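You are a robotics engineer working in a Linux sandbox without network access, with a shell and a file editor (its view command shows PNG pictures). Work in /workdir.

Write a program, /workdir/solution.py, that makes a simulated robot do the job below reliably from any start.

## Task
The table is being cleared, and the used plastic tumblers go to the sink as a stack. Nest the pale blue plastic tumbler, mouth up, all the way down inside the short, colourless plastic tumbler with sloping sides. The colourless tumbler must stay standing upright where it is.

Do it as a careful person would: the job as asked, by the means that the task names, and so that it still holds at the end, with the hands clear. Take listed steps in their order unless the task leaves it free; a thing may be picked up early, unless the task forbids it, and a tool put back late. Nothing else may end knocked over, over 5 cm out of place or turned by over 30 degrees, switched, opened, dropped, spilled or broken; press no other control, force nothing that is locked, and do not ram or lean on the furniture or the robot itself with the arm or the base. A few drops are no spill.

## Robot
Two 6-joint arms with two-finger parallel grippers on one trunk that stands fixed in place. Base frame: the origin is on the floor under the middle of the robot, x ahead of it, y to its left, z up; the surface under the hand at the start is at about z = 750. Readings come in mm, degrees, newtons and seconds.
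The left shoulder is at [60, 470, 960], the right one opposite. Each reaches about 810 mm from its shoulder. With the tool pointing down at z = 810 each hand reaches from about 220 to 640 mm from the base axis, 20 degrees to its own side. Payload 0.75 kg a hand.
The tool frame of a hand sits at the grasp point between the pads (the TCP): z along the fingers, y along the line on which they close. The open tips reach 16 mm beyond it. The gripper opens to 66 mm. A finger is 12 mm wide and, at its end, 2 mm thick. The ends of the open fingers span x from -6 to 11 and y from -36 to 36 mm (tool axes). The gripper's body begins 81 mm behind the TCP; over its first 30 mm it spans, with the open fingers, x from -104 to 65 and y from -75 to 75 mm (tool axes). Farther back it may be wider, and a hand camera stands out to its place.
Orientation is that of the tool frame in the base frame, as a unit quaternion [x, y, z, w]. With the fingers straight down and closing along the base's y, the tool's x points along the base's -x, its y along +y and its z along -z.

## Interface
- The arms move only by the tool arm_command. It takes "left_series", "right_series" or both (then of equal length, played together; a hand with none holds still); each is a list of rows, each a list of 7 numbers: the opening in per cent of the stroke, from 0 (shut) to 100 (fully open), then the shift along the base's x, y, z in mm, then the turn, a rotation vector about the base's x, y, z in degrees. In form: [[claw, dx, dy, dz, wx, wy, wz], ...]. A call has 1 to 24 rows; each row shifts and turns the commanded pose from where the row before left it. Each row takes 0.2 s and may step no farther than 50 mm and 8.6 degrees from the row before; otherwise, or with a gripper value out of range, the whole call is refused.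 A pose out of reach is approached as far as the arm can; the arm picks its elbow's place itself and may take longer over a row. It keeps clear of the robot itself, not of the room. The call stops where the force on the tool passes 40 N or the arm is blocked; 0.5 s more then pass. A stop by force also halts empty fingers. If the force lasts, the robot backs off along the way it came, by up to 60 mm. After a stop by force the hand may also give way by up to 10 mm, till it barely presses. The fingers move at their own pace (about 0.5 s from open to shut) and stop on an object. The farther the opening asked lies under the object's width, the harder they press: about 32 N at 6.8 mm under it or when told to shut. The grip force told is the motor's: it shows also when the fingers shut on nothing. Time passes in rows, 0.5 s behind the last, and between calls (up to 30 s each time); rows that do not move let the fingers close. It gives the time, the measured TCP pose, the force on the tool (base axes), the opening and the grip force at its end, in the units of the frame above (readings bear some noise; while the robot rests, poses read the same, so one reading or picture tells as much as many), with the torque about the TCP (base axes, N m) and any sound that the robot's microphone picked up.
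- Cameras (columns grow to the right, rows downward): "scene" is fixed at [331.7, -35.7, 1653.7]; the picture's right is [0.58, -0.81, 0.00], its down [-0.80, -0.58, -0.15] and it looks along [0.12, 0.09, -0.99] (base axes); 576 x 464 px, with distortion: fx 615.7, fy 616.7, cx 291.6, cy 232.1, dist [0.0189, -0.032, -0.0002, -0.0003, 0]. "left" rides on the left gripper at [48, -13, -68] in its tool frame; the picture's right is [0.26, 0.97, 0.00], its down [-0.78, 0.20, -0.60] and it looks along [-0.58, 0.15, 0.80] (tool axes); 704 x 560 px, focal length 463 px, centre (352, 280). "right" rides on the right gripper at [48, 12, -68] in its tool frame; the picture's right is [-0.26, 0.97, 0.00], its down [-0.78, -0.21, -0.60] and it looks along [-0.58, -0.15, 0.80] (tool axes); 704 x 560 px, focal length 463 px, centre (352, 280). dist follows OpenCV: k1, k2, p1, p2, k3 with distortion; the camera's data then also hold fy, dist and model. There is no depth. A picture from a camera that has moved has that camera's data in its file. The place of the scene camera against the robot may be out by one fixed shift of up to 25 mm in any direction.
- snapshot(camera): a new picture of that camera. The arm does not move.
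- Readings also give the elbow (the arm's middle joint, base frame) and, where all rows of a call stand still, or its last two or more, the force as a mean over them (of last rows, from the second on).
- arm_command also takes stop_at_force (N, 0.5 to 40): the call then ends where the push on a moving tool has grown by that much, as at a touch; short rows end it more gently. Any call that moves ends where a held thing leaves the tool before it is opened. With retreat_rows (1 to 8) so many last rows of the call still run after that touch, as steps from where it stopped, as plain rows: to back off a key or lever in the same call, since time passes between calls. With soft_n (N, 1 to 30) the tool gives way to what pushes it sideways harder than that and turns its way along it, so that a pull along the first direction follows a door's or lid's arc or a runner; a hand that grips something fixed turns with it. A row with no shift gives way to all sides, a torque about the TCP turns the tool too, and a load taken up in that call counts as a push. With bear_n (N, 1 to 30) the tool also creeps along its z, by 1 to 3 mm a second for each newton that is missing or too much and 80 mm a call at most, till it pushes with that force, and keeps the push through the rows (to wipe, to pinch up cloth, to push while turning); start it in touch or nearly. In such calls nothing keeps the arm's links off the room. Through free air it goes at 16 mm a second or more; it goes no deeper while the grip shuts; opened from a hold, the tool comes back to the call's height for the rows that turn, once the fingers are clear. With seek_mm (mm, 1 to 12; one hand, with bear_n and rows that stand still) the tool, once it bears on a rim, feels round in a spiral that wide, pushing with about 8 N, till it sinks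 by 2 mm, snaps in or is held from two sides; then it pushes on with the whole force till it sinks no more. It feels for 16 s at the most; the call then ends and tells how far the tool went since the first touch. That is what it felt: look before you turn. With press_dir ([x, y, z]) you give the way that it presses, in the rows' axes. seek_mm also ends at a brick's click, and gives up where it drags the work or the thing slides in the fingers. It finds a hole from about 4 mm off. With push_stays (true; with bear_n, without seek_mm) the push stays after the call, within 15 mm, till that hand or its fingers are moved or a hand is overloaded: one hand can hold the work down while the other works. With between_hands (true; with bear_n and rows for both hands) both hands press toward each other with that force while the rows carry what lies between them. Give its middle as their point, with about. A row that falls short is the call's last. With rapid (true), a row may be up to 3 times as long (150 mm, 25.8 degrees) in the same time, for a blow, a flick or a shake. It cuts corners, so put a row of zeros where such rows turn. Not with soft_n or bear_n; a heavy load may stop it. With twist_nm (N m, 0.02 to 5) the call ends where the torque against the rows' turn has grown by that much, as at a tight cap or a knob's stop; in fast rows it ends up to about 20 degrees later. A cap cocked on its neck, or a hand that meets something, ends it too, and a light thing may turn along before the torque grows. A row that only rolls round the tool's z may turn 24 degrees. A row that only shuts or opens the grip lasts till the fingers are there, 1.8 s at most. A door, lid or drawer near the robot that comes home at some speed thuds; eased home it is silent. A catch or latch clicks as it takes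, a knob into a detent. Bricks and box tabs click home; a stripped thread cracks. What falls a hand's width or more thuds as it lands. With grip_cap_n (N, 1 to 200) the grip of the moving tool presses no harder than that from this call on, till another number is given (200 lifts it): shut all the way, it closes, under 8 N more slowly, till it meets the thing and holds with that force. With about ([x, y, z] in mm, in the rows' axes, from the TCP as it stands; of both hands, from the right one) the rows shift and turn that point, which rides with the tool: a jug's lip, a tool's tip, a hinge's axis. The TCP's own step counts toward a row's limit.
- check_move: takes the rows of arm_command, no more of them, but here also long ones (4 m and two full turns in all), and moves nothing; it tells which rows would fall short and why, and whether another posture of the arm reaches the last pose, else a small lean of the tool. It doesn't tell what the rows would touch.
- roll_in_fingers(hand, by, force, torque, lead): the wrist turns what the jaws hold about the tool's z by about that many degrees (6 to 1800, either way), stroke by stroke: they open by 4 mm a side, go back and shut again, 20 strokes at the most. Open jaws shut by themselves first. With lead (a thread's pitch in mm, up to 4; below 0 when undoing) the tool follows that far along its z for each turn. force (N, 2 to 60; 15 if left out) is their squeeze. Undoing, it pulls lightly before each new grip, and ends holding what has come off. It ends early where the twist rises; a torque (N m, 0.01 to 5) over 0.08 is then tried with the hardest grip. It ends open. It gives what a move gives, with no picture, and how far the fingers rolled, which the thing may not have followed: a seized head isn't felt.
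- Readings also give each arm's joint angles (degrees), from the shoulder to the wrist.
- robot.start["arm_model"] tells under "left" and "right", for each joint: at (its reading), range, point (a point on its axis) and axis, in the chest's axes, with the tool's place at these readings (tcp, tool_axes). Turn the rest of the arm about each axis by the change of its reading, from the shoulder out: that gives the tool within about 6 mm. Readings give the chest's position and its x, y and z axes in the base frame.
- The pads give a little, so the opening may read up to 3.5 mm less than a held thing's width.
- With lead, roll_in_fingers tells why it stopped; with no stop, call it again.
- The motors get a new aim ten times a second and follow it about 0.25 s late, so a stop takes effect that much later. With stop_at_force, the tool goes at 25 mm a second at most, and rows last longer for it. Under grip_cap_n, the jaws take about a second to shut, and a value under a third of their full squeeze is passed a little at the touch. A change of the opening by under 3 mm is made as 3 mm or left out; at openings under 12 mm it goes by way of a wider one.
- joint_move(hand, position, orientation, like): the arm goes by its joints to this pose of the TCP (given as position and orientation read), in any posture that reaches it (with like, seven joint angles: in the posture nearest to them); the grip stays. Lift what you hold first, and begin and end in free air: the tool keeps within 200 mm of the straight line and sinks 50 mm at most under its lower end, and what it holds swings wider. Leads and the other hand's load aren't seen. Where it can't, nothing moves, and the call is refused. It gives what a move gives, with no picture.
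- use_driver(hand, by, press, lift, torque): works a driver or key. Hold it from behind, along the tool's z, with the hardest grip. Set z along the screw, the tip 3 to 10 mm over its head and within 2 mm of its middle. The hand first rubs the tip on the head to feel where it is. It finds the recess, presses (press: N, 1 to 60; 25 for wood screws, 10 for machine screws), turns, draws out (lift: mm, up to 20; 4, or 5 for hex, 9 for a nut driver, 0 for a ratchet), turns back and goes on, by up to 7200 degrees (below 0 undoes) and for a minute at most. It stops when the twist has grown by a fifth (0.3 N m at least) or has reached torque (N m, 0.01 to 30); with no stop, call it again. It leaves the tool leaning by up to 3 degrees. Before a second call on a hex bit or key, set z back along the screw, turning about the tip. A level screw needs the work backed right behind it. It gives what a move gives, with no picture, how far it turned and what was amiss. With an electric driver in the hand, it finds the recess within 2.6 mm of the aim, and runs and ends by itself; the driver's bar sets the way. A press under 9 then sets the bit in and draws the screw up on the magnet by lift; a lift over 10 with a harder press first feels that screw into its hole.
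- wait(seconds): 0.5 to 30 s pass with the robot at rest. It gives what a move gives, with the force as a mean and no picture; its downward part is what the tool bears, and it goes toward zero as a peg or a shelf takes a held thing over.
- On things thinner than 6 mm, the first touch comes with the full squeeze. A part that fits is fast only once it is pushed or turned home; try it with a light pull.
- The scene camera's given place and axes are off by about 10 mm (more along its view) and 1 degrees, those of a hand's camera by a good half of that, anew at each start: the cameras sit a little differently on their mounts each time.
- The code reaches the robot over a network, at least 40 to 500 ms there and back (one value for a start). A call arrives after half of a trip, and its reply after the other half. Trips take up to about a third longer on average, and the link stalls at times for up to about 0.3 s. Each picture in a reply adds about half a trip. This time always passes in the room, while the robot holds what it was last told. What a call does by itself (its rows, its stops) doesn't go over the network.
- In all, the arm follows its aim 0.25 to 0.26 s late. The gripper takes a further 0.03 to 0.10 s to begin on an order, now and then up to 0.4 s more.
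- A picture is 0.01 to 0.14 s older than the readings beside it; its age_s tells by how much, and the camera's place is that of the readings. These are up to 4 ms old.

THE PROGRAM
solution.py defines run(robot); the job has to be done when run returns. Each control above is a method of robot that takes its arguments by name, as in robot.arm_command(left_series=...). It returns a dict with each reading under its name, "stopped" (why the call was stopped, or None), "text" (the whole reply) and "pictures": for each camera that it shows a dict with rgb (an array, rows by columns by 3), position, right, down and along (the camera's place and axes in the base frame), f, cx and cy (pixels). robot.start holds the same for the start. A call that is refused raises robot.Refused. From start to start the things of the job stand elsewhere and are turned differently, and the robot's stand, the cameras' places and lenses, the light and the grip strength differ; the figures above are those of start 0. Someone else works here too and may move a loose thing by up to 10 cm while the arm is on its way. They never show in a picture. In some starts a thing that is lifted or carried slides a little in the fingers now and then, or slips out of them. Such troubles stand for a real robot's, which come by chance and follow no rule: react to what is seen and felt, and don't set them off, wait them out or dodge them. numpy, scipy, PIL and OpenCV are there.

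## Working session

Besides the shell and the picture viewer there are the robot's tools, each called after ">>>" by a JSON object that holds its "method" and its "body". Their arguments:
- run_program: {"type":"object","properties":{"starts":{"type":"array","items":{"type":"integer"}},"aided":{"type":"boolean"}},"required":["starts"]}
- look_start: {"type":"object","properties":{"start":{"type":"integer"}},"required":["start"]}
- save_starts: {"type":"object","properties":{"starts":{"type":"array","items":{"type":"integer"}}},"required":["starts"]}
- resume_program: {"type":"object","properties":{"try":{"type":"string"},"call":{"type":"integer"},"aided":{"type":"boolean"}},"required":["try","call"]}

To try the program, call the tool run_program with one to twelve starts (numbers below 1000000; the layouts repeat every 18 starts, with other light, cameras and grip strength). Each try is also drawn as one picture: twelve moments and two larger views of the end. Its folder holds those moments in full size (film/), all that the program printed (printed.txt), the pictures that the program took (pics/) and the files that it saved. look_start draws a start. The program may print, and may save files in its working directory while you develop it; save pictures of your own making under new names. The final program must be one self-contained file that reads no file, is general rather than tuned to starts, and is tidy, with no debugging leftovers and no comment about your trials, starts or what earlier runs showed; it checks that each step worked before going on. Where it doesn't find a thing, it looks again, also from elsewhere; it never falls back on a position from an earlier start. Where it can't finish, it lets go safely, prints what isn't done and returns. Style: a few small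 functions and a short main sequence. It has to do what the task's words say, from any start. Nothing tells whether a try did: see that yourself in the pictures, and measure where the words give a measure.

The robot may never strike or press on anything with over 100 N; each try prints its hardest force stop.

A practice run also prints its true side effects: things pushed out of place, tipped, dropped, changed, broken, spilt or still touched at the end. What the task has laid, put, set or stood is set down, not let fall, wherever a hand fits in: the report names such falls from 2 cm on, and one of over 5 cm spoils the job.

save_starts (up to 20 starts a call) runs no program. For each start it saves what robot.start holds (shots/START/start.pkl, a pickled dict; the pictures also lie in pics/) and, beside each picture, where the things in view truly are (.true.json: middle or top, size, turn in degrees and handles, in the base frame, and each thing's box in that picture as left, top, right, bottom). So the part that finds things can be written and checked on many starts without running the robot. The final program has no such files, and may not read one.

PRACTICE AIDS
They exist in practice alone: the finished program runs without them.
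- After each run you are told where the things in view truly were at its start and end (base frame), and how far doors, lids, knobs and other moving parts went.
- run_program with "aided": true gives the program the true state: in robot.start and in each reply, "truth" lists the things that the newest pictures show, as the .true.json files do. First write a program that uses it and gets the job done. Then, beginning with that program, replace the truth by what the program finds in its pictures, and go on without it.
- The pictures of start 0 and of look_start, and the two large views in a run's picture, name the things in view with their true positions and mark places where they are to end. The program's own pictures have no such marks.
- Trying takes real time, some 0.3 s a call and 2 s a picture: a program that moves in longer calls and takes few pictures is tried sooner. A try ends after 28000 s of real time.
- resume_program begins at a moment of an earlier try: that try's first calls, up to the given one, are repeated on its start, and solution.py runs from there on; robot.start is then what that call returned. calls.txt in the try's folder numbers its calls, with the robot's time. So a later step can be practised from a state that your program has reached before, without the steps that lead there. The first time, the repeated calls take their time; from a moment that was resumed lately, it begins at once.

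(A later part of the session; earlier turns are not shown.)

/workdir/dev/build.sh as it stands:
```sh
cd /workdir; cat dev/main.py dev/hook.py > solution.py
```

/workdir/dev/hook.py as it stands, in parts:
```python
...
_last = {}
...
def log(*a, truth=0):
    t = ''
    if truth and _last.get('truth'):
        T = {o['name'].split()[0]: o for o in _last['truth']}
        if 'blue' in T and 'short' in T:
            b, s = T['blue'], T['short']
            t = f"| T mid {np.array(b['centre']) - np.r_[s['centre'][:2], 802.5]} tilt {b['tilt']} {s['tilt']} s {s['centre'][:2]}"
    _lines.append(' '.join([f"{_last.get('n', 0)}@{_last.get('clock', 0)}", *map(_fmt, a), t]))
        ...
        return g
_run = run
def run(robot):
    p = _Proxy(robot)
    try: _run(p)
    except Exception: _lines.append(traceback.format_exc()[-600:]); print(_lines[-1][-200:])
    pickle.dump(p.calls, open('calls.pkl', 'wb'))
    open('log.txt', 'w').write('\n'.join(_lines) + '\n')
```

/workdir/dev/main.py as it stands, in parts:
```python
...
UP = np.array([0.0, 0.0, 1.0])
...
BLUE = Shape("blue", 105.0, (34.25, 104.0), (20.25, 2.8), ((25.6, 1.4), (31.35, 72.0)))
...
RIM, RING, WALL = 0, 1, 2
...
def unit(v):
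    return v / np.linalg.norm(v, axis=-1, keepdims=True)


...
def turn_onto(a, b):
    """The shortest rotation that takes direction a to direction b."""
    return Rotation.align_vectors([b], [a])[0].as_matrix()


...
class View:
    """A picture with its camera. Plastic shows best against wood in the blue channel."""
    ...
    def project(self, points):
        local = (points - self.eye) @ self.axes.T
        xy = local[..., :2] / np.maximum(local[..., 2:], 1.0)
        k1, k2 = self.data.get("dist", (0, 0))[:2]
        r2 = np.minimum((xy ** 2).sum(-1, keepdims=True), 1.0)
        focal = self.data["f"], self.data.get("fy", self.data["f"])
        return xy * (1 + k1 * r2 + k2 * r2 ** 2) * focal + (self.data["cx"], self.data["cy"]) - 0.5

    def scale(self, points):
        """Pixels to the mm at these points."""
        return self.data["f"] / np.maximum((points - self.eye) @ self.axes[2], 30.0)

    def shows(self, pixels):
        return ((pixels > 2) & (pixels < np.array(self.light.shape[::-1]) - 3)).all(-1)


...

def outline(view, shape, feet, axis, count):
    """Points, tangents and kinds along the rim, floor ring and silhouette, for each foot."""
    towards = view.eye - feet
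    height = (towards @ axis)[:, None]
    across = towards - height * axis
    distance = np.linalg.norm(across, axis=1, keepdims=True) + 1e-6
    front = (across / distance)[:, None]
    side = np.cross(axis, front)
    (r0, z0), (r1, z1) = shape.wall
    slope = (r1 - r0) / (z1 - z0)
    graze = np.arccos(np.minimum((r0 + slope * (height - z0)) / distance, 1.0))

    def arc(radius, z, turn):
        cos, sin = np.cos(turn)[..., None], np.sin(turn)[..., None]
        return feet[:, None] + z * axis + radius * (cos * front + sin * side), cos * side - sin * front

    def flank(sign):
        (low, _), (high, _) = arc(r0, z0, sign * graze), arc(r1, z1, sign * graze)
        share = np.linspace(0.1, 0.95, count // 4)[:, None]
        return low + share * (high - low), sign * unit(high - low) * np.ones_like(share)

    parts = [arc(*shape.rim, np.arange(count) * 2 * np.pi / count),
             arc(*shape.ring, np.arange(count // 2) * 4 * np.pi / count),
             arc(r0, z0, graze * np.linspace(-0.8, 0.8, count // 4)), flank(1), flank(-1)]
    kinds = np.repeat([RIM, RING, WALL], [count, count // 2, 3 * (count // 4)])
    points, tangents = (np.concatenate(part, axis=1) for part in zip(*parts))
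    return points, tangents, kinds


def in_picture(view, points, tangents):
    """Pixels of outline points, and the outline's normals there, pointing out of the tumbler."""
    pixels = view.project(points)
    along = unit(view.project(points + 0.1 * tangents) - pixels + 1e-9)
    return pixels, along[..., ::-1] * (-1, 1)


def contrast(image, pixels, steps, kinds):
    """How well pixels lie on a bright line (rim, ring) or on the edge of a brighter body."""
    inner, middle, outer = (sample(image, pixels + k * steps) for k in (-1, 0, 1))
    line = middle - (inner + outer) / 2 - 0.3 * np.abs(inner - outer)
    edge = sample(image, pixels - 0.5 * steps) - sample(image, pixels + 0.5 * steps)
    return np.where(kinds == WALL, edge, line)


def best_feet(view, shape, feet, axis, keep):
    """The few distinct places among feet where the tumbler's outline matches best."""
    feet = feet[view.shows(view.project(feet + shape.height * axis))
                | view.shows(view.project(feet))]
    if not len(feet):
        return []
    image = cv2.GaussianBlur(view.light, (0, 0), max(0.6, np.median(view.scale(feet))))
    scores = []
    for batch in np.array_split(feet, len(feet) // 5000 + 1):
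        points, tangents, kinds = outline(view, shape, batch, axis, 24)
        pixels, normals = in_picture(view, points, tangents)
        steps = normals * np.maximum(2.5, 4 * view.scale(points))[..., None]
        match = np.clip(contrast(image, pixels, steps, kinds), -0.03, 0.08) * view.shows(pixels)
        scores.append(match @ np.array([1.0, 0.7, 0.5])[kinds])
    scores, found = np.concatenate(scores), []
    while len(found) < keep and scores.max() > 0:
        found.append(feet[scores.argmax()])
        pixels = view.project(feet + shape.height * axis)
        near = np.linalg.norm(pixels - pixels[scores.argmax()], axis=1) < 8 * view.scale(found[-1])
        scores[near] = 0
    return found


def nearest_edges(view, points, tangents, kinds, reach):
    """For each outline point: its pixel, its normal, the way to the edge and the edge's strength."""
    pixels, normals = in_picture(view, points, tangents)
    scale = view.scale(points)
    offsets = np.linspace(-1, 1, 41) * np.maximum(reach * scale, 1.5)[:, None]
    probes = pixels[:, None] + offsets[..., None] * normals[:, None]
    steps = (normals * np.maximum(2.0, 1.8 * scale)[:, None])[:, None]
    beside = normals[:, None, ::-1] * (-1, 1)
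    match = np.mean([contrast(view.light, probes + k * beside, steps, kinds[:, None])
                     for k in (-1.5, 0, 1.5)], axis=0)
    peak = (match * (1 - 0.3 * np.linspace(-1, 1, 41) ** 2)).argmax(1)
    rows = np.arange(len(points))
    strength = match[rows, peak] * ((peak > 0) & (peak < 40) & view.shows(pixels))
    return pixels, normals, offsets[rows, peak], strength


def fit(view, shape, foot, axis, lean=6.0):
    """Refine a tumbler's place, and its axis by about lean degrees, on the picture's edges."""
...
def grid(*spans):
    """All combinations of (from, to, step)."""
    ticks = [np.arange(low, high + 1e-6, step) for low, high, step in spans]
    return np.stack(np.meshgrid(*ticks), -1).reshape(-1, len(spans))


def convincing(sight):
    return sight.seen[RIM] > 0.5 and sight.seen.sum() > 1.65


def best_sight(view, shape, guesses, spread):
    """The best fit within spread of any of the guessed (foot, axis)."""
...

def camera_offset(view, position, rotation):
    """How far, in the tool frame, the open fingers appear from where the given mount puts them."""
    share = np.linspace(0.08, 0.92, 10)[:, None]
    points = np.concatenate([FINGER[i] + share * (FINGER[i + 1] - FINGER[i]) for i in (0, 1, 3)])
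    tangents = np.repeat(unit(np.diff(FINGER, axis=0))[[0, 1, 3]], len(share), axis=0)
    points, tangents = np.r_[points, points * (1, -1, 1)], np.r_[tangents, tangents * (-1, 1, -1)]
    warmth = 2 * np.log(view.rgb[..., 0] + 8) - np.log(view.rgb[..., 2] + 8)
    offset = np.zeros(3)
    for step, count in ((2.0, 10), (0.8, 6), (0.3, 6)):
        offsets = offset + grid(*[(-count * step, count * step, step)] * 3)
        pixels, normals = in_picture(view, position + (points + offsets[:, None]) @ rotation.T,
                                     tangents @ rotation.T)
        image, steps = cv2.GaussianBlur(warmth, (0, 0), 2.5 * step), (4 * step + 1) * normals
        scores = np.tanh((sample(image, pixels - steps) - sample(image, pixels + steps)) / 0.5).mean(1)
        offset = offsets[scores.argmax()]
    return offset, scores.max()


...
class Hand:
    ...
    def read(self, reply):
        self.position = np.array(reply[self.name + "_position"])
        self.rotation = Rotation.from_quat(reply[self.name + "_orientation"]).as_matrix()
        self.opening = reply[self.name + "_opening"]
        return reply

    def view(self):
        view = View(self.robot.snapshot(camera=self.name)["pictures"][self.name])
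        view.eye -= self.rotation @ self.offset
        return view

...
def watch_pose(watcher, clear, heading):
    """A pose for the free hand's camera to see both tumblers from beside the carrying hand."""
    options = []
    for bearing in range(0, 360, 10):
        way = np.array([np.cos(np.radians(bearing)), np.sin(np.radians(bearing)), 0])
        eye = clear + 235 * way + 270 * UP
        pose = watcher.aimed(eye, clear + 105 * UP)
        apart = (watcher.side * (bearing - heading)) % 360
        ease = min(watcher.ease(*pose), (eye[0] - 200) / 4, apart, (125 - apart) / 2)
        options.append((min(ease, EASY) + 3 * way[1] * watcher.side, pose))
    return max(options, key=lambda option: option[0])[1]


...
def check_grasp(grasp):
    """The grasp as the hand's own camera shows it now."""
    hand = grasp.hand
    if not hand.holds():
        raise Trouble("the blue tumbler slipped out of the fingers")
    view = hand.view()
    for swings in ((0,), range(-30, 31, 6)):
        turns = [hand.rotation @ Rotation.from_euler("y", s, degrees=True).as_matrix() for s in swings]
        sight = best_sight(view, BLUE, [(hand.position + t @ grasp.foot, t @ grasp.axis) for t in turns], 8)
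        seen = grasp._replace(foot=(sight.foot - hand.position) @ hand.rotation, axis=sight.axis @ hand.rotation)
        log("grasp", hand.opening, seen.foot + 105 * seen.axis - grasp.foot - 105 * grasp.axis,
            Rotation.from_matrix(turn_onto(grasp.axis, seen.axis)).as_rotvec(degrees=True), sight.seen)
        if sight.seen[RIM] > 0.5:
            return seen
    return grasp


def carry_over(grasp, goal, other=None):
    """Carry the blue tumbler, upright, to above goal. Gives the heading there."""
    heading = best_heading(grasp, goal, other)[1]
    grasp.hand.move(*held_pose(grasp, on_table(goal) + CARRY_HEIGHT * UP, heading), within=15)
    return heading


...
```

```bash
cd /workdir && for s in 0 2 3 4 7 10; do echo == $s; cat runs/007_start$s/log.txt | cut -c1-260; ls runs/007_start$s/pics | tr '\n' ' '; done
```

```text
== 0
0@0 plan [488.2 170.3 750.0] [517.9 -84.1 750.0] [np.float64(7.5), np.float64(5.7), np.float64(11.6), 12.0, 12.0, np.float64(11.6), 11.2, 8.7, np.float64(5.7), np.float64(4.4), np.float64(1.5)] 
0@0 grasp left 20 -1 [340.0 0.0 750.0] 
3@None offset [-0.7 0.5 6.2] 90.578445 
4@None pick [23.6 16.9 -128.5] [3.0 2.1 57.2] [1.00 0.96 0.00] 
6@None pick [3.0 -0.7 -69.5] [2.6 2.2 57.2] [0.83 0.92 0.33] 
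8@None pick [0.0 0.8 -48.9] [2.5 2.1 57.2] [0.81 0.75 0.54] 
10@None pick [0.3 1.3 -6.9] [2.2 1.9 57.2] [0.78 0.33 0.88] 
12@None pick [0.7 1.1 -0.5] [2.2 1.9 57.2] [0.78 0.33 0.90] 
13@30.0 shut 4.5 
16@None grasp 4.0 [2.5 1.3 1.7] [0.0 4.6 0.3] [0.59 0.44 0.60] 
19@None grasp 4.0 [-0.46 -0.11 0.48] [0.16 -0.02 0.04] [0.67 0.29 0.60] 
26@None plan [313.5 -19.1 750.0] [517.9 -84.0 750.0] [18.0] 
26@None grasp right 20 -1 [517.9 -84.0 782.0] 
29@None offset [-4.9 0.8 0.3] 76.47905 
30@None pick [24.5 14.1 -122.2] [-0.7 1.2 57.3] [1.00 0.98 0.00] 
32@None pick [2.6 -1.0 -70.7] [-0.7 1.3 57.3] [0.85 0.92 0.31] 
34@None pick [-3.4 -4.5 -55.4] [-0.8 1.3 57.3] [0.79 0.75 0.61] 
36@None pick [1.1 1.1 -7.3] [-0.8 1.2 57.3] [0.78 0.58 0.86] 
38@None pick [1.3 2.2 4.0] [-0.8 1.2 57.3] [0.61 0.54 0.83] 
39@72.7 shut 5.0 
42@None grasp 4.8 [1.3 1.2 -4.2] [-0.4 1.9 -0.3] [0.64 0.42 0.69] 
46@None grasp 3.8 [-0.5 0.4 3.2] [-0.3 6.7 -0.6] [0.68 0.60 0.61] 
back (most recent call last):
  File "solution.py", line 688, in run
    try: _run(p)
         ~~~~^^^
  File "solution.py", line 648, in run
    done = attempt(robot, hands, robot.start["pictures"]["scene"]) or attempt(robot, hands, None)
                                                                      ~~~~~~~^^^^^^^^^^^^^^^^^^^^
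  File "solution.py", line 641, in attempt
    target = lower_in(grasp, watcher, target)
  File "solution.py", line 583, in lower_in
    raise Trouble("the blue tumbler is not seen in the fingers")
<run_path>.Trouble: the blue tumbler is not seen in the fingers

000_left.json 000_left.png 000_right.json 000_right.png 000_scene.json 000_scene.png 004_left.json 004_left.png 005_left.json 005_left.png 008_left.json 008_left.png 010_left.json 010_left.png 012_left.json 012_left.png 015_left.json 015_left.png 020_left.json 020_left.png 024_left.json 024_left.png 033_scene.json 033_scene.png 037_right.json 037_right.png 038_right.json 038_right.png 040_right.json 040_right.png 043_right.json 043_right.png 045_right.json 045_right.png 047_right.json 047_right.png 052_right.json 052_right.png 057_right.json 057_right.png 058_left.json 058_left.png 059_left.json 059_left.png == 2
0@0 plan [392.2 164.4 750.0] [556.2 11.3 750.0] [14.6] 
0@0 grasp left 40 -1 [556.2 11.3 782.0] 
3@None offset [-7.7 1.1 12.0] 87.208244 
4@None pick [10.4 12.6 -134.8] [3.2 0.9 57.2] [1.00 1.00 0.00] 
6@None pick [4.5 3.4 -68.7] [2.4 0.7 57.2] [0.76 0.98 0.32] 
8@None pick [1.5 -0.0 -49.3] [2.0 0.7 57.3] [0.74 0.88 0.64] 
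10@None pick [2.6 -0.4 -4.6] [0.7 0.5 57.3] [0.75 0.52 0.92] 
12@None pick [0.25 0.02 0.77] [0.3 0.6 57.3] [0.75 0.79 0.93] 
13@23.3 shut 5.5 
16@None grasp 3.6 [2.3 1.4 6.7] [-1.6 0.4 -1.3] [0.41 0.15 0.21] 
16@None grasp 3.6 [0.9 0.5 6.3] [-2.4 7.3 -1.5] [0.56 0.50 0.14] 
19@None grasp 3.6 [-0.71 -0.73 -0.32] [-0.07 0.62 -0.04] [0.45 0.38 0.31] 
19@None grasp 3.6 [-0.71 -0.73 -0.32] [-0.07 0.62 -0.04] [0.45 0.38 0.31] 
Traceback (most recent call last):
  File "solution.py", line 688, in run
    try: _run(p)
         ~~~~^^^
  File "solution.py", line 648, in run
    done = attempt(robot, hands, robot.start["pictures"]["scene"]) or attempt(robot, hands, None)
           ~~~~~~~^^^^^^^^^^^^^^^^^^^^^^^^^^^^^^^^^^^^^^^^^^^^^^^^
  File "solution.py", line 641, in attempt
    target = lower_in(grasp, watcher, target)
  File "solution.py", line 583, in lower_in
    raise Trouble("the blue tumbler is not seen in the fingers")
<run_path>.Trouble: the blue tumbler is not seen in the fingers

000_left.json 000_left.png 000_right.json 000_right.png 000_scene.json 000_scene.png 004_left.json 004_left.png 005_left.json 005_left.png 008_left.json 008_left.png 010_left.json 010_left.png 013_left.json 013_left.png 015_left.json 015_left.png 020_left.json 020_left.png 024_left.json 024_left.png 025_right.json 025_right.png 026_right.json 026_right.png == 3
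0@0 plan [383.5 171.1 750.0] [290.8 -38.5 750.0] [18.0] 
0@0 grasp left 20 -1 [290.8 -38.5 782.0] 
3@None offset [1.3 -0.5 5.2] 75.07166 
4@None pick [32.5 -0.9 -131.2] [0.6 -2.3 57.2] [1.00 1.00 0.00] 
6@None pick [2.7 -1.9 -66.5] [0.7 -2.4 57.2] [0.84 0.90 0.38] 
8@None pick [-3.0 0.4 -52.8] [0.6 -2.4 57.2] [0.80 0.81 0.56] 
10@None pick [-1.7 -1.2 -6.8] [0.5 -2.3 57.3] [0.75 0.42 0.90] 
12@None pick [-0.53 -0.00 0.08] [0.5 -2.3 57.3] [0.79 0.46 0.88] 
13@22.5 shut 4.1 
16@None grasp 3.8 [0.4 -0.2 -1.0] [1.6 1.3 0.7] [0.61 0.29 0.54] 
19@None grasp 3.8 [-0.2 1.5 1.1] [0.05 -0.24 -0.01] [0.64 0.35 0.33] 
21@None lower [0.9 -2.7 138.3] [-0.9 4.1 57.1] [0.64 0.94 0.89] ([0.00 0.00 0.00] [1.00 0.94 1.00]) | T mid [  0.    0.  139.5] tilt 4 0 s [320.0, -45.0]
23@None lower [-1.4 0.7 108.1] [0.3 0.2 57.3] [0.88 0.85 1.00] ([0.00 0.00 0.00] [0.92 0.94 1.00]) | T mid [ -1.   -1.  109.5] tilt 0 0 s [320.0, -45.0]
25@None lower [1.3 -2.9 101.1] [-0.2 0.3 57.3] [0.88 0.81 1.00] ([0.00 0.00 0.00] [0.94 0.94 1.00]) | T mid [  1.   -4.  102.5] tilt 0 0 s [320.0, -45.0]
27@None lower [-0.7 -0.6 81.1] [0.1 -0.3 57.3] [0.83 0.88 0.99] ([-0.23 -0.16 -0.33] [0.98 0.98 1.00]) | T mid [-1.  -2.  82.5] tilt 0 0 s [320.0, -45.0]
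29@None lower [-0.9 -0.3 61.3] [-0.1 -0.1 57.3] [0.88 0.83 0.93] ([-0.24 -0.26 -0.23] [0.95 0.98 1.00]) | T mid [-1.  -1.  62.5] tilt 0 0 s [320.0, -45.0]
31@None lower [-0.1 -0.3 39.8] [-0.1 -0.2 57.3] [0.88 0.73 0.82] ([-0.21 -0.84 -0.15] [0.96 0.88 1.00]) | T mid [ 0.  -1.  41.5] tilt 0 0 s [320.0, -46.0]
33@None lower [-0.4 0.4 31.6] [-0.2 0.1 57.3] [0.88 0.81 0.69] ([-0.25 -0.93 -0.34] [0.97 0.81 1.00]) | T mid [ 0.   0.  32.5] tilt 0 0 s [320.0, -46.0]
36@None end [0.2 1.6 31.5] 0.4 [0.96 0.83 1.00] [1.00 0.42 0.92] | T mid [ 0.   0.  32.5] tilt 0 0 s [320.0, -46.0]
000_left.json 000_left.png 000_right.json 000_right.png 000_scene.json 000_scene.png 004_left.json 004_left.png 005_left.json 005_left.png 008_left.json 008_left.png 010_left.json 010_left.png 012_left.json 012_left.png 015_left.json 015_left.png 020_left.json 020_left.png 023_left.json 023_left.png 025_right.json 025_right.png 026_right.json 026_right.png 028_right.json 028_right.png 030_right.json 030_right.png 033_right.json 033_right.png 035_right.json 035_right.png 037_right.json 037_right.png 039_right.json 039_right.png 043_right.json 043_right.png == 4
0@0 plan [436.2 82.8 750.0] [253.9 -177.5 750.0] [14.7] 
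0@0 grasp left 40 -1 [253.9 -177.5 782.0] 
3@None offset [2.0 -2.0 -6.6] 89.96466 
Traceback (most recent call last):
  File "solution.py", line 688, in run
    try: _run(p)
         ~~~~^^^
  File "solution.py", line 648, in run
    done = attempt(robot, hands, robot.start["pictures"]["scene"]) or attempt(robot, hands, None)
           ~~~~~~~^^^^^^^^^^^^^^^^^^^^^^^^^^^^^^^^^^^^^^^^^^^^^^^^
  File "solution.py", line 627, in attempt
    foot = pick_up(grasp, blue, clear)
  File "solution.py", line 509, in pick_up
    raise Trouble("the blue tumbler is not where it was seen")
<run_path>.Trouble: the blue tumbler is not where it was seen

000_left.json 000_left.png 000_right.json 000_right.png 000_scene.json 000_scene.png 004_left.json 004_left.png 005_left.json 005_left.png == 7
0@0 plan [391.4 62.7 750.0] [336.7 -233.3 750.0] [17.2] 
0@0 grasp right 30 -1 [336.7 -233.3 782.0] 
3@None offset [3.7 4.0 -4.1] 86.95967 
4@None pick [-10.7 -8.8 -120.3] [-0.9 0.6 57.3] [1.00 0.98 0.00] 
6@None pick [-1.9 -1.7 -50.0] [-0.9 0.8 57.3] [0.78 1.00 0.00] 
8@None pick [-0.6 -0.3 -13.0] [-1.0 0.8 57.3] [0.74 0.98 0.42] 
10@None pick [1.0 1.3 3.4] [-1.0 0.7 57.3] [0.66 0.73 0.64] 
11@23.0 shut 4.0 
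14@None grasp 4.0 [2.4 2.2 -5.7] [1.8 2.3 0.9] [0.50 0.06 0.67] 
14@None grasp 4.0 [2.4 2.2 -5.7] [1.8 2.3 0.9] [0.50 0.06 0.67] 
18@None grasp 3.6 [1.2 3.0 -4.5] [2.3 4.7 1.0] [0.49 0.08 0.43] 
18@None grasp 3.6 [6.2 3.2 -12.7] [0.6 -10.4 1.1] [0.34 0.04 1.00] 
Traceback (most recent call last):
  File "solution.py", line 688, in run
    try: _run(p)
         ~~~~^^^
  File "solution.py", line 648, in run
    done = attempt(robot, hands, robot.start["pictures"]["scene"]) or attempt(robot, hands, None)
           ~~~~~~~^^^^^^^^^^^^^^^^^^^^^^^^^^^^^^^^^^^^^^^^^^^^^^^^
  File "solution.py", line 641, in attempt
    target = lower_in(grasp, watcher, target)
  File "solution.py", line 583, in lower_in
    raise Trouble("the blue tumbler is not seen in the fingers")
<run_path>.Trouble: the blue tumbler is not seen in the fingers

000_left.json 000_left.png 000_right.json 000_right.png 000_scene.json 000_scene.png 004_right.json 004_right.png 005_right.json 005_right.png 008_right.json 008_right.png 010_right.json 010_right.png 013_right.json 013_right.png 018_right.json 018_right.png 023_right.json 023_right.png 024_left.json 024_left.png 025_left.json 025_left.png == 10
0@0 plan [571.9 112.6 750.0] [441.3 -166.1 750.0] [np.float64(-1.3), 11.2, 11.2, 11.2, 11.2, 11.2, 8.7, np.float64(5.7), np.float64(4.4), np.float64(-5.0)] 
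0@0 grasp left 30 -1 [340.0 0.0 750.0] 
3@None offset [2.3 -4.9 12.2] 71.78897 
4@None pick [-19.2 -18.7 -124.4] [-0.2 -5.3 57.1] [0.97 0.75 0.85] 
Traceback (most recent call last):
  File "solution.py", line 688, in run
    try: _run(p)
         ~~~~^^^
  File "solution.py", line 648, in run
    done = attempt(robot, hands, robot.start["pictures"]["scene"]) or attempt(robot, hands, None)
           ~~~~~~~^^^^^^^^^^^^^^^^^^^^^^^^^^^^^^^^^^^^^^^^^^^^^^^^
  File "solution.py", line 627, in attempt
    foot = pick_up(grasp, blue, clear)
  File "solution.py", line 509, in pick_up
    raise Trouble("the blue tumbler is not where it was seen")
<run_path>.Trouble: the blue tumbler is not where it was seen

000_left.json 000_left.png 000_right.json 000_right.png 000_scene.json 000_scene.png 004_left.json 004_left.png 005_left.json 005_left.png 008_left.json 008_left.png 
```

```bash
cd /workdir && r=runs/007_start; python3 dev/mont.py v/a.jpg 3 560 ${r}0/pics/059_left.png ${r}2/pics/026_right.png ${r}7/pics/025_left.png ${r}4/pics/005_left.png ${r}10/pics/005_left.png ${r}10/pics/008_left.png; cat dev/mont.py; cat dev/t1.py | head -50
```

```text
import sys,cv2,numpy as np,os
out,cols,w=sys.argv[1],int(sys.argv[2]),int(sys.argv[3])
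ims=[]
for f in sys.argv[4:]:
    im=cv2.imread(f); im=cv2.resize(im,(w,int(w*560/704)),interpolation=cv2.INTER_AREA)
    im=(255*(im/255.)**0.75).astype(np.uint8)
    cv2.putText(im,os.path.basename(f)[:-4],(5,20),0,0.6,(0,255,0),1); ims.append(im)
while len(ims)%cols: ims.append(ims[0]*0)
cv2.imwrite(out,np.vstack([np.hstack(ims[i:i+cols]) for i in range(0,len(ims),cols)]),[1,90])
import sys; sys.path.insert(0,'/workdir/dev')
from vision import *
import pickle,time
np.set_printoptions(precision=2,suppress=True,linewidth=200)
def tr(st,name):
    for o in st['truth']:
        if o['name'].startswith(name): return o
def draw(im,v,shape,s,col,k=1):
    P,T,K=outline(v,shape,s.foot[None],s.axis,96)
    for p in v.project(P[0]): cv2.circle(im,(int((p[0]+.5)*k),int((p[1]+.5)*k)),1,col,-1)
if __name__=='__main__':
  log=pickle.load(open('/workdir/runs/002_start1/log.pkl','rb')); ims=[]
  for tag,c,st in log:
    if c=='scene': continue
    v=View(st['pictures'][c]); im=cv2.resize(st['pictures'][c]['rgb'][:,:,::-1],None,fx=2,fy=2)
    for shape,n in ((BLUE,'blue'),(CLEAR,'short')):
        o=tr(st,n)
        if o is None or (c=='left' and n=='short'): continue
        f=np.array(o['centre'])-shape.height/2*UP; t=time.time()
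        B=np.linalg.svd(unit(f+50*UP-v.eye)[None])[2]
        feet=f+grid((-24,24,12),(-30,30,2),(-30,30,2))@B
        ss=[fit(v,shape,x,UP) for x in best_feet(v,shape,feet,UP,3)]
        s=max(ss,key=lambda s:s.seen.sum())
        print(tag,c,n,s.foot+shape.height/2*s.axis-o['centre'],s.axis*57.3,o['tilt'],s.seen,round(time.time()-t,2))
        draw(im,v,shape,s,(0,255,0) if n=='blue' else (0,0,255),2)
    if c=='right': ims.append(im[250:1100,480:940])
  cv2.imwrite('/workdir/v/a.jpg',np.hstack(ims[::2]+ims[-1:]),[1,92])
```

View /workdir/v/a.jpg

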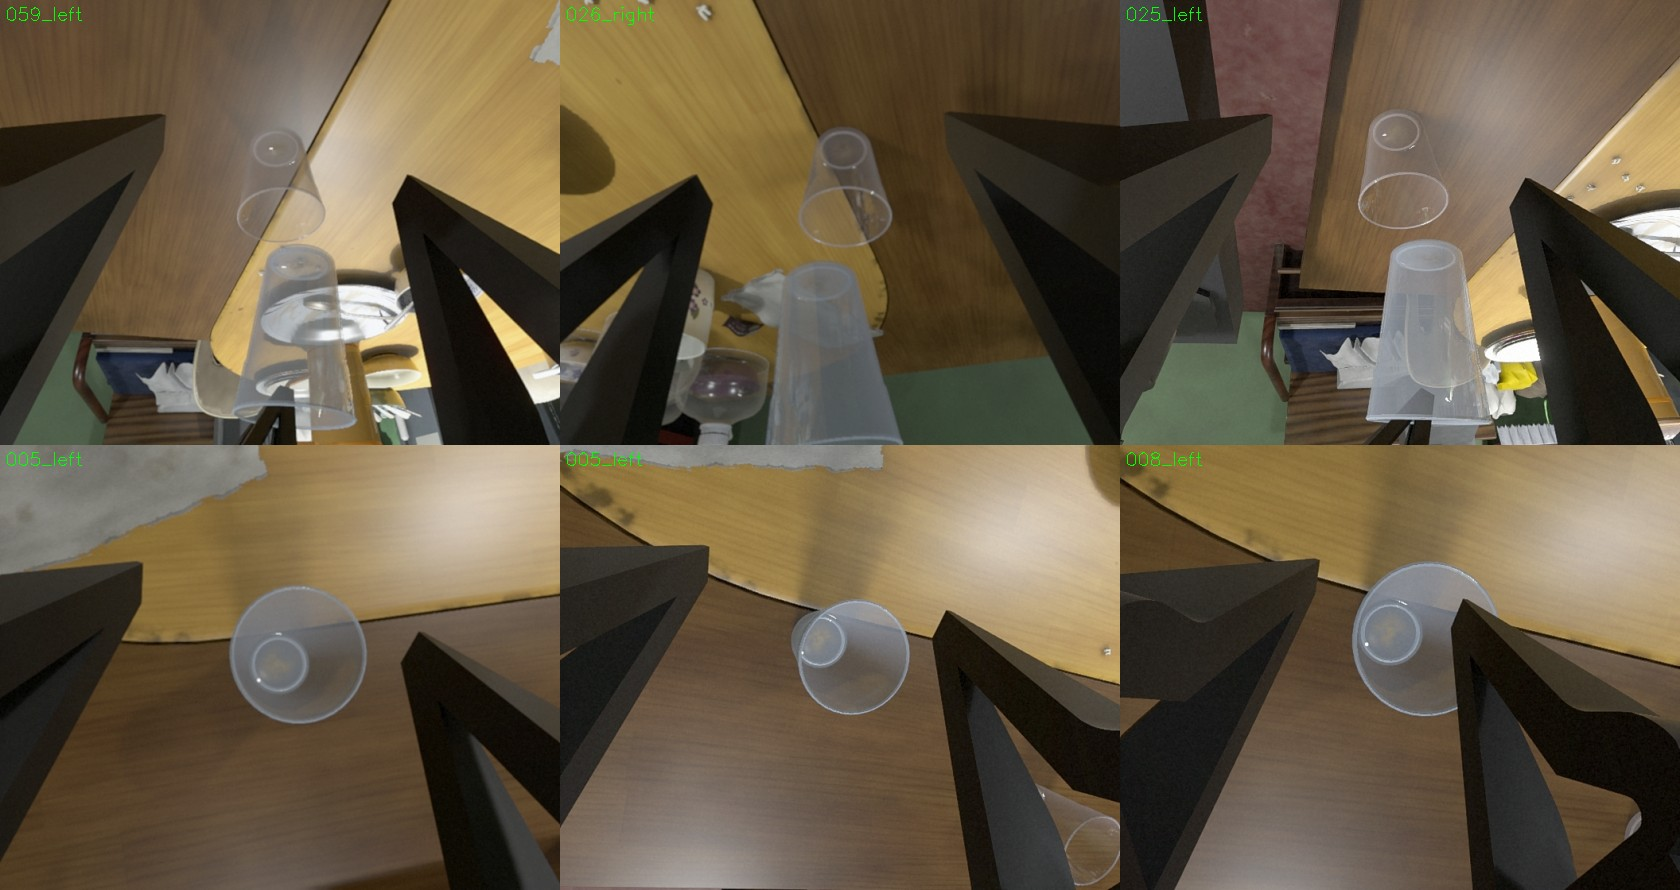

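```bash
cd /workdir && cat runs/007_start4/pics/005_left.json; cat > dev/replay.py <<'E'
"""replay a run offline with the current main.py; yields every find_near call"""
import sys,pickle,json,glob,cv2,numpy as np,types,os
def load(path='/workdir/dev/main.py'):
    m=types.ModuleType('m'); m.log=lambda *a,**k:None; exec(open(path).read(),m.__dict__); return m
def pic(f):
    d=json.load(open(f[:-4]+'.json')); d['rgb']=cv2.imread(f)[:,:,::-1].copy(); return d
def draw(m,im,v,shape,s,col,k=1):
    P,T,K=m.outline(v,shape,s.foot[None],s.axis,96)
    for p in v.project(P[0]): cv2.circle(im,(int((p[0]+.5)*k),int((p[1]+.5)*k)),1,col,-1)
E
cat > /tmp/a.py <<'E'
import sys; sys.path.insert(0,'/workdir/dev')
from replay import *
np.set_printoptions(precision=2,suppress=True,linewidth=200)
m=load()
C=pickle.load(open('/workdir/runs/007_start4/calls.pkl','rb'))
for c in C: print(c[0],list(c[2].keys())[:40])
print(C[-1][2]['truth'][0])
E
python3 /tmp/a.py
```

```text
{"position": [440.2, 131.8, 1047.3], "right": [-0.0639, -0.9784, 0.197], "down": [-0.9978, 0.0657, 0.0021], "along": [-0.015, -0.1965, -0.9804], "f": 463.1, "cx": 352.0, "cy": 280.0, "age_s": 0.022}joint_move ['stopped', 'text', 'clock', 'left_position', 'left_orientation', 'left_force', 'left_ft_torque', 'left_opening', 'left_finger_force', 'left_joint angles', 'left_elbow', 'right_position', 'right_orientation', 'right_force', 'right_ft_torque', 'right_opening', 'right_finger_force', 'right_joint angles', 'right_elbow', 'chest position', 'chest axes', 'truth']
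joint_move ['stopped', 'text', 'clock', 'left_position', 'left_orientation', 'left_force', 'left_ft_torque', 'left_opening', 'left_finger_force', 'left_joint angles', 'left_elbow', 'right_position', 'right_orientation', 'right_force', 'right_ft_torque', 'right_opening', 'right_finger_force', 'right_joint angles', 'right_elbow', 'chest position', 'chest axes', 'truth']
snapshot ['stopped', 'text', 'taken', 'truth']
snapshot ['stopped', 'text', 'taken', 'truth']
{'name': 'blue plastic tumbler', 'centre': [450.0, 86.0, 803.0], 'size': [70.0, 70.0, 105.0], 'yaw': -68.0, 'tilt': 0, 'foot_top_z': [750.0, 855.0]}
```

```bash
cd /workdir && cat > /tmp/a.py <<'E'
import sys; sys.path.insert(0,'/workdir/dev')
from replay import *
np.set_printoptions(precision=2,suppress=True,linewidth=200)
m=load(); UP=m.UP
ims=[]
for run,f,n,off,guess in (('4','005_left',1,(2,-2,-6.6),(436.2,82.8,750)),('10','008_left',4,(2.3,-4.9,12.2),(550,90,750))):
    C=pickle.load(open(f'/workdir/runs/007_start{run}/calls.pkl','rb'))
    v=m.View(pic(f'/workdir/runs/007_start{run}/pics/{f}.png'))
    R=m.Rotation.from_quat(C[n][2]['left_orientation']).as_matrix()
    v.eye-=R@off
    s=m.fit(v,m.BLUE,np.array(guess,float),UP); print(s)
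    middle=np.array(guess)+52*UP
    s=m.best_sight(v,m.BLUE,[(np.array(guess,float),UP)],55); print(s)
    im=cv2.cvtColor(np.clip((v.light-v.light.min())*130,0,255).astype(np.uint8),cv2.COLOR_GRAY2BGR); im=cv2.resize(im,None,fx=2,fy=2)
    draw(m,im,v,m.BLUE,s,(0,255,0),2); ims.append(im[200:800,500:1100])
cv2.imwrite('/workdir/v/a.jpg',np.hstack(ims))
E
python3 /tmp/a.py
```

```text
Sight(foot=array([431.74,  82.3 , 756.14]), axis=array([0.05, 0.03, 1.  ]), seen=array([0.05, 0.04, 0.58]))
Sight(foot=array([449.17,  86.12, 758.96]), axis=array([-0.04, -0.04,  1.  ]), seen=array([0.65, 0.08, 0.38]))
Sight(foot=array([551.07,  88.82, 754.17]), axis=array([-0.01,  0.04,  1.  ]), seen=array([0.09, 0.1 , 0.  ]))
Sight(foot=array([551.11, 110.82, 744.91]), axis=array([ 0. , -0.1,  1. ]), seen=array([0.77, 0.96, 0.  ]))
```

View /workdir/v/a.jpg

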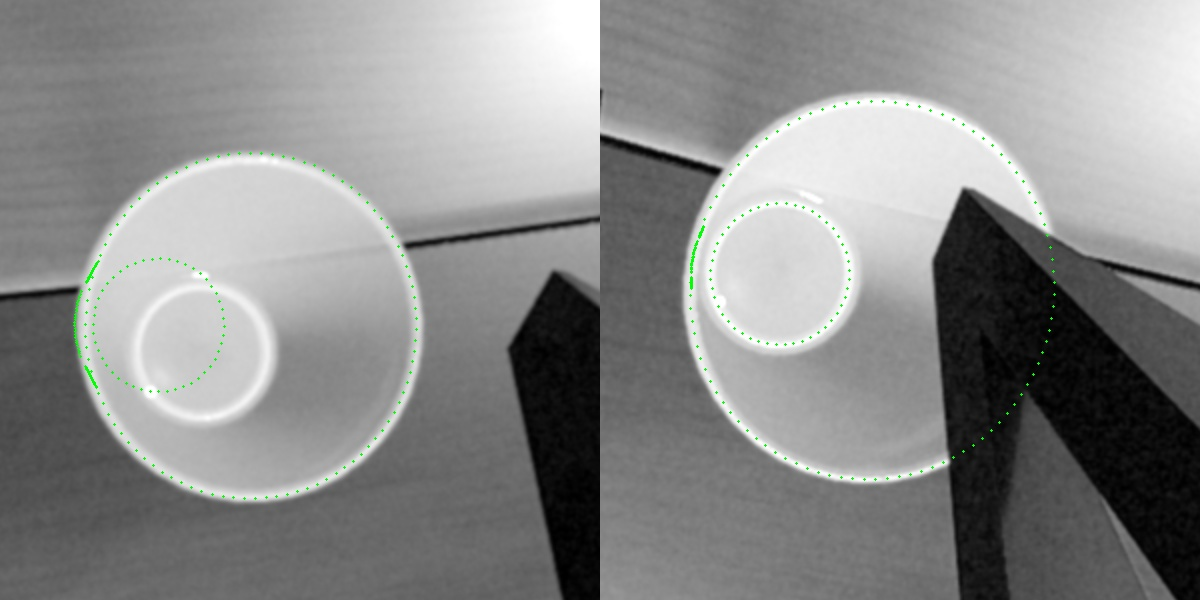

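```bash
cd /workdir && python3 - <<'E'
s=open('dev/main.py').read()
def rep(a,b):
    global s
    assert s.count(a)==1,(s.count(a),a); s=s.replace(a,b)
rep('''def outline(view, shape, feet, axis, count):
    """Points, tangents and kinds along the rim, floor ring and silhouette, for each foot."""
    towards = view.eye - feet
    height = (towards @ axis)[:, None]
    across = towards - height * axis
    distance = np.linalg.norm(across, axis=1, keepdims=True) + 1e-6
    front = (across / distance)[:, None]
    side = np.cross(axis, front)
''','''def outline(view, shape, feet, axes, count):
    """Points, tangents and kinds along the rim, floor ring and silhouette, for each foot and axis."""
    towards = view.eye - feet
    height = (towards * axes).sum(1, keepdims=True)
    across = towards - height * axes
    distance = np.linalg.norm(across, axis=1, keepdims=True) + 1e-6
    front, axis = (across / distance)[:, None], axes[..., None, :]
    side = np.cross(axis, front)
''')
a=s.index('def best_feet'); b=s.index('def nearest_edges')
s=s[:a]+'''def match(view, shape, feet, axes):
    """How well the tumbler's outline roughly matches the picture, for each foot and axis."""
    image = cv2.GaussianBlur(view.light, (0, 0), max(0.6, np.median(view.scale(feet))))
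    axes, scores = np.broadcast_to(axes, feet.shape), []
    for first in range(0, len(feet), 5000):
        batch = slice(first, first + 5000)
        points, tangents, kinds = outline(view, shape, feet[batch], axes[batch], 24)
        pixels, normals = in_picture(view, points, tangents)
        steps = normals * np.maximum(2.5, 4 * view.scale(points))[..., None]
        votes = np.clip(contrast(image, pixels, steps, kinds), -0.03, 0.08) * view.shows(pixels)
        scores.append(votes @ np.array([1.0, 0.7, 0.5])[kinds])
    return np.concatenate(scores)


def best_feet(view, shape, feet, axis, keep):
    """The few distinct places among feet where the tumbler's outline matches best."""
    feet = feet[view.shows(view.project(feet + shape.height * axis)) | view.shows(view.project(feet))]
    if not len(feet):
        return []
    scores, pixels, found = match(view, shape, feet, axis), view.project(feet + shape.height * axis), []
    while len(found) < keep and scores.max() > 0:
        found.append(feet[scores.argmax()])
        scores[np.linalg.norm(pixels - pixels[scores.argmax()], axis=1) < 8 * view.scale(found[-1])] = 0
    return found


'''+s[b:]
a=s.index('def convincing'); b=s.index('def camera_offset')
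s=s[:a]+'''def swivel(view, shape, sight, pivot):
    """A new fit after trying other axes through the point at height pivot."""
    tilts = grid((-16, 16, 2), (-16, 16, 2)) @ np.linalg.svd(sight.axis[None])[2][1:]
    axes = Rotation.from_rotvec(tilts, degrees=True).apply(sight.axis)
    feet = sight.foot + pivot * (sight.axis - axes)
    best = match(view, shape, feet, axes).argmax()
    return fit(view, shape, feet[best], axes[best])


def quality(sight):
    return sight.seen @ (1.2, 1.0, 0.8)


def convincing(sight):
    return sight.seen[RIM] > 0.5 and sight.seen.sum() > 1.65


def best_sight(view, shape, foot, axis, spread):
    """The best fit within about spread of an expected place and axis."""
    sights = [fit(view, shape, foot, axis)]
    if quality(sights[0]) > 2.4:
        return sights[0]
    ray = np.linalg.svd(unit(foot + shape.height / 2 * axis - view.eye)[None])[2]
    feet = foot + grid((-24, 24, 8), *[(-spread, spread, 2.5)] * 2) @ ray
    sights += [fit(view, shape, start, axis) for start in best_feet(view, shape, feet, axis, 3)]
    sights += [swivel(view, shape, sight, pivot) for sight in sights for pivot in (0, shape.height)]
    sight = max(sights, key=quality)
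    return max(sight, fit(view, shape, sight.foot, sight.axis), key=quality)


def find_near(view, shape, foot, axis, spread):
    """The tumbler near an expected place and axis, or None."""
    sight = best_sight(view, shape, foot, axis, spread)
    return sight if quality(sight) > 1.4 else None


'''+s[b:]
a=s.index('    view = hand.view()\n    for swings'); b=s.index('def carry_over')
s=s[:a]+'''    sight = best_sight(hand.view(), BLUE, hand.position + hand.rotation @ grasp.foot, hand.rotation @ grasp.axis, 10)
    seen = grasp._replace(foot=(sight.foot - hand.position) @ hand.rotation, axis=sight.axis @ hand.rotation)
    log("grasp", hand.opening, seen.foot + 105 * seen.axis - grasp.foot - 105 * grasp.axis,
        Rotation.from_matrix(turn_onto(grasp.axis, seen.axis)).as_rotvec(degrees=True), sight.seen)
    return seen if sight.seen[RIM] > 0.4 else grasp


'''+s[b:]
rep('eye = clear + 235 * way + 270 * UP','eye = clear + 235 * way + 305 * UP')
rep('clear + 105 * UP)','clear + 120 * UP)')
open('dev/main.py','w').write(s)
h=open('dev/hook.py').read()
h=h.replace("_run = run\n",'''_finds = []
_best_sight = best_sight
def best_sight(view, shape, foot, axis, spread):
    t = time.process_time(); out = _best_sight(view, shape, foot, axis, spread)
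    d = {k: v for k, v in view.data.items() if k != 'rgb'}
    _finds.append(dict(n=_last.get('n'), pic=d, png=cv2.imencode('.png', view.data['rgb'])[1], eye=view.eye.copy(), shape=shape.name,
                       foot=foot, axis=axis, spread=spread, out=tuple(out), truth=_last.get('truth'), t=time.process_time() - t,
                       who=[f.name for f in traceback.extract_stack()[-4:-1]]))
    return out
_run = run
''').replace("    open('log.txt'","    pickle.dump(_finds, open('finds.pkl', 'wb'))\n    open('log.txt'")
open('dev/hook.py','w').write(h)
E
sh dev/build.sh; cat > /tmp/a.py <<'E'
import sys,time; sys.path.insert(0,'/workdir/dev')
from replay import *
np.set_printoptions(precision=2,suppress=True,linewidth=200)
m=load(); UP=m.UP
ims=[]
for run,f,n,off,guess in (('4','005_left',1,(2,-2,-6.6),(436.2,82.8,750)),('10','008_left',4,(2.3,-4.9,12.2),(550,90,750)),('0','059_left',-3,(-.7,.5,6.2),(549,-74,875)),('2','026_right',-3,(0,0,0),(573,11,884)),('7','025_left',-3,(0,0,0),(329,-248,882))):
    C=pickle.load(open(f'/workdir/runs/007_start{run}/calls.pkl','rb'))
    v=m.View(pic(f'/workdir/runs/007_start{run}/pics/{f}.png'))
    t=time.time();s=m.best_sight(v,m.BLUE,np.array(guess,float),UP,45); print(s,time.time()-t)
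E
python3 /tmp/a.py; nproc; df -h /workdir
```

```text
Sight(foot=array([447.33,  88.94, 765.27]), axis=array([-0.04, -0.04,  1.  ]), seen=array([0.64, 0.08, 0.38])) 0.6431634426116943
Sight(foot=array([559.72, 115.14, 735.68]), axis=array([ 0. , -0.1,  1. ]), seen=array([0.77, 0.96, 0.  ])) 0.6020834445953369
Sight(foot=array([555.77, -71.52, 874.47]), axis=array([-0.07, -0.  ,  1.  ]), seen=array([0.71, 0.54, 0.31])) 0.5449295043945312
Sight(foot=array([586.62,  14.1 , 894.37]), axis=array([-0.12, -0.05,  0.99]), seen=array([0.26, 0.83, 0.89])) 0.6383087635040283
Sight(foot=array([ 339.16, -228.61,  874.66]), axis=array([ 0.02, -0.11,  0.99]), seen=array([0.49, 0.85, 0.81])) 0.6590800285339355
2
Filesystem      Size  Used Avail Use% Mounted on
/dev/vda        252G  1.8G   80G   3% /
```

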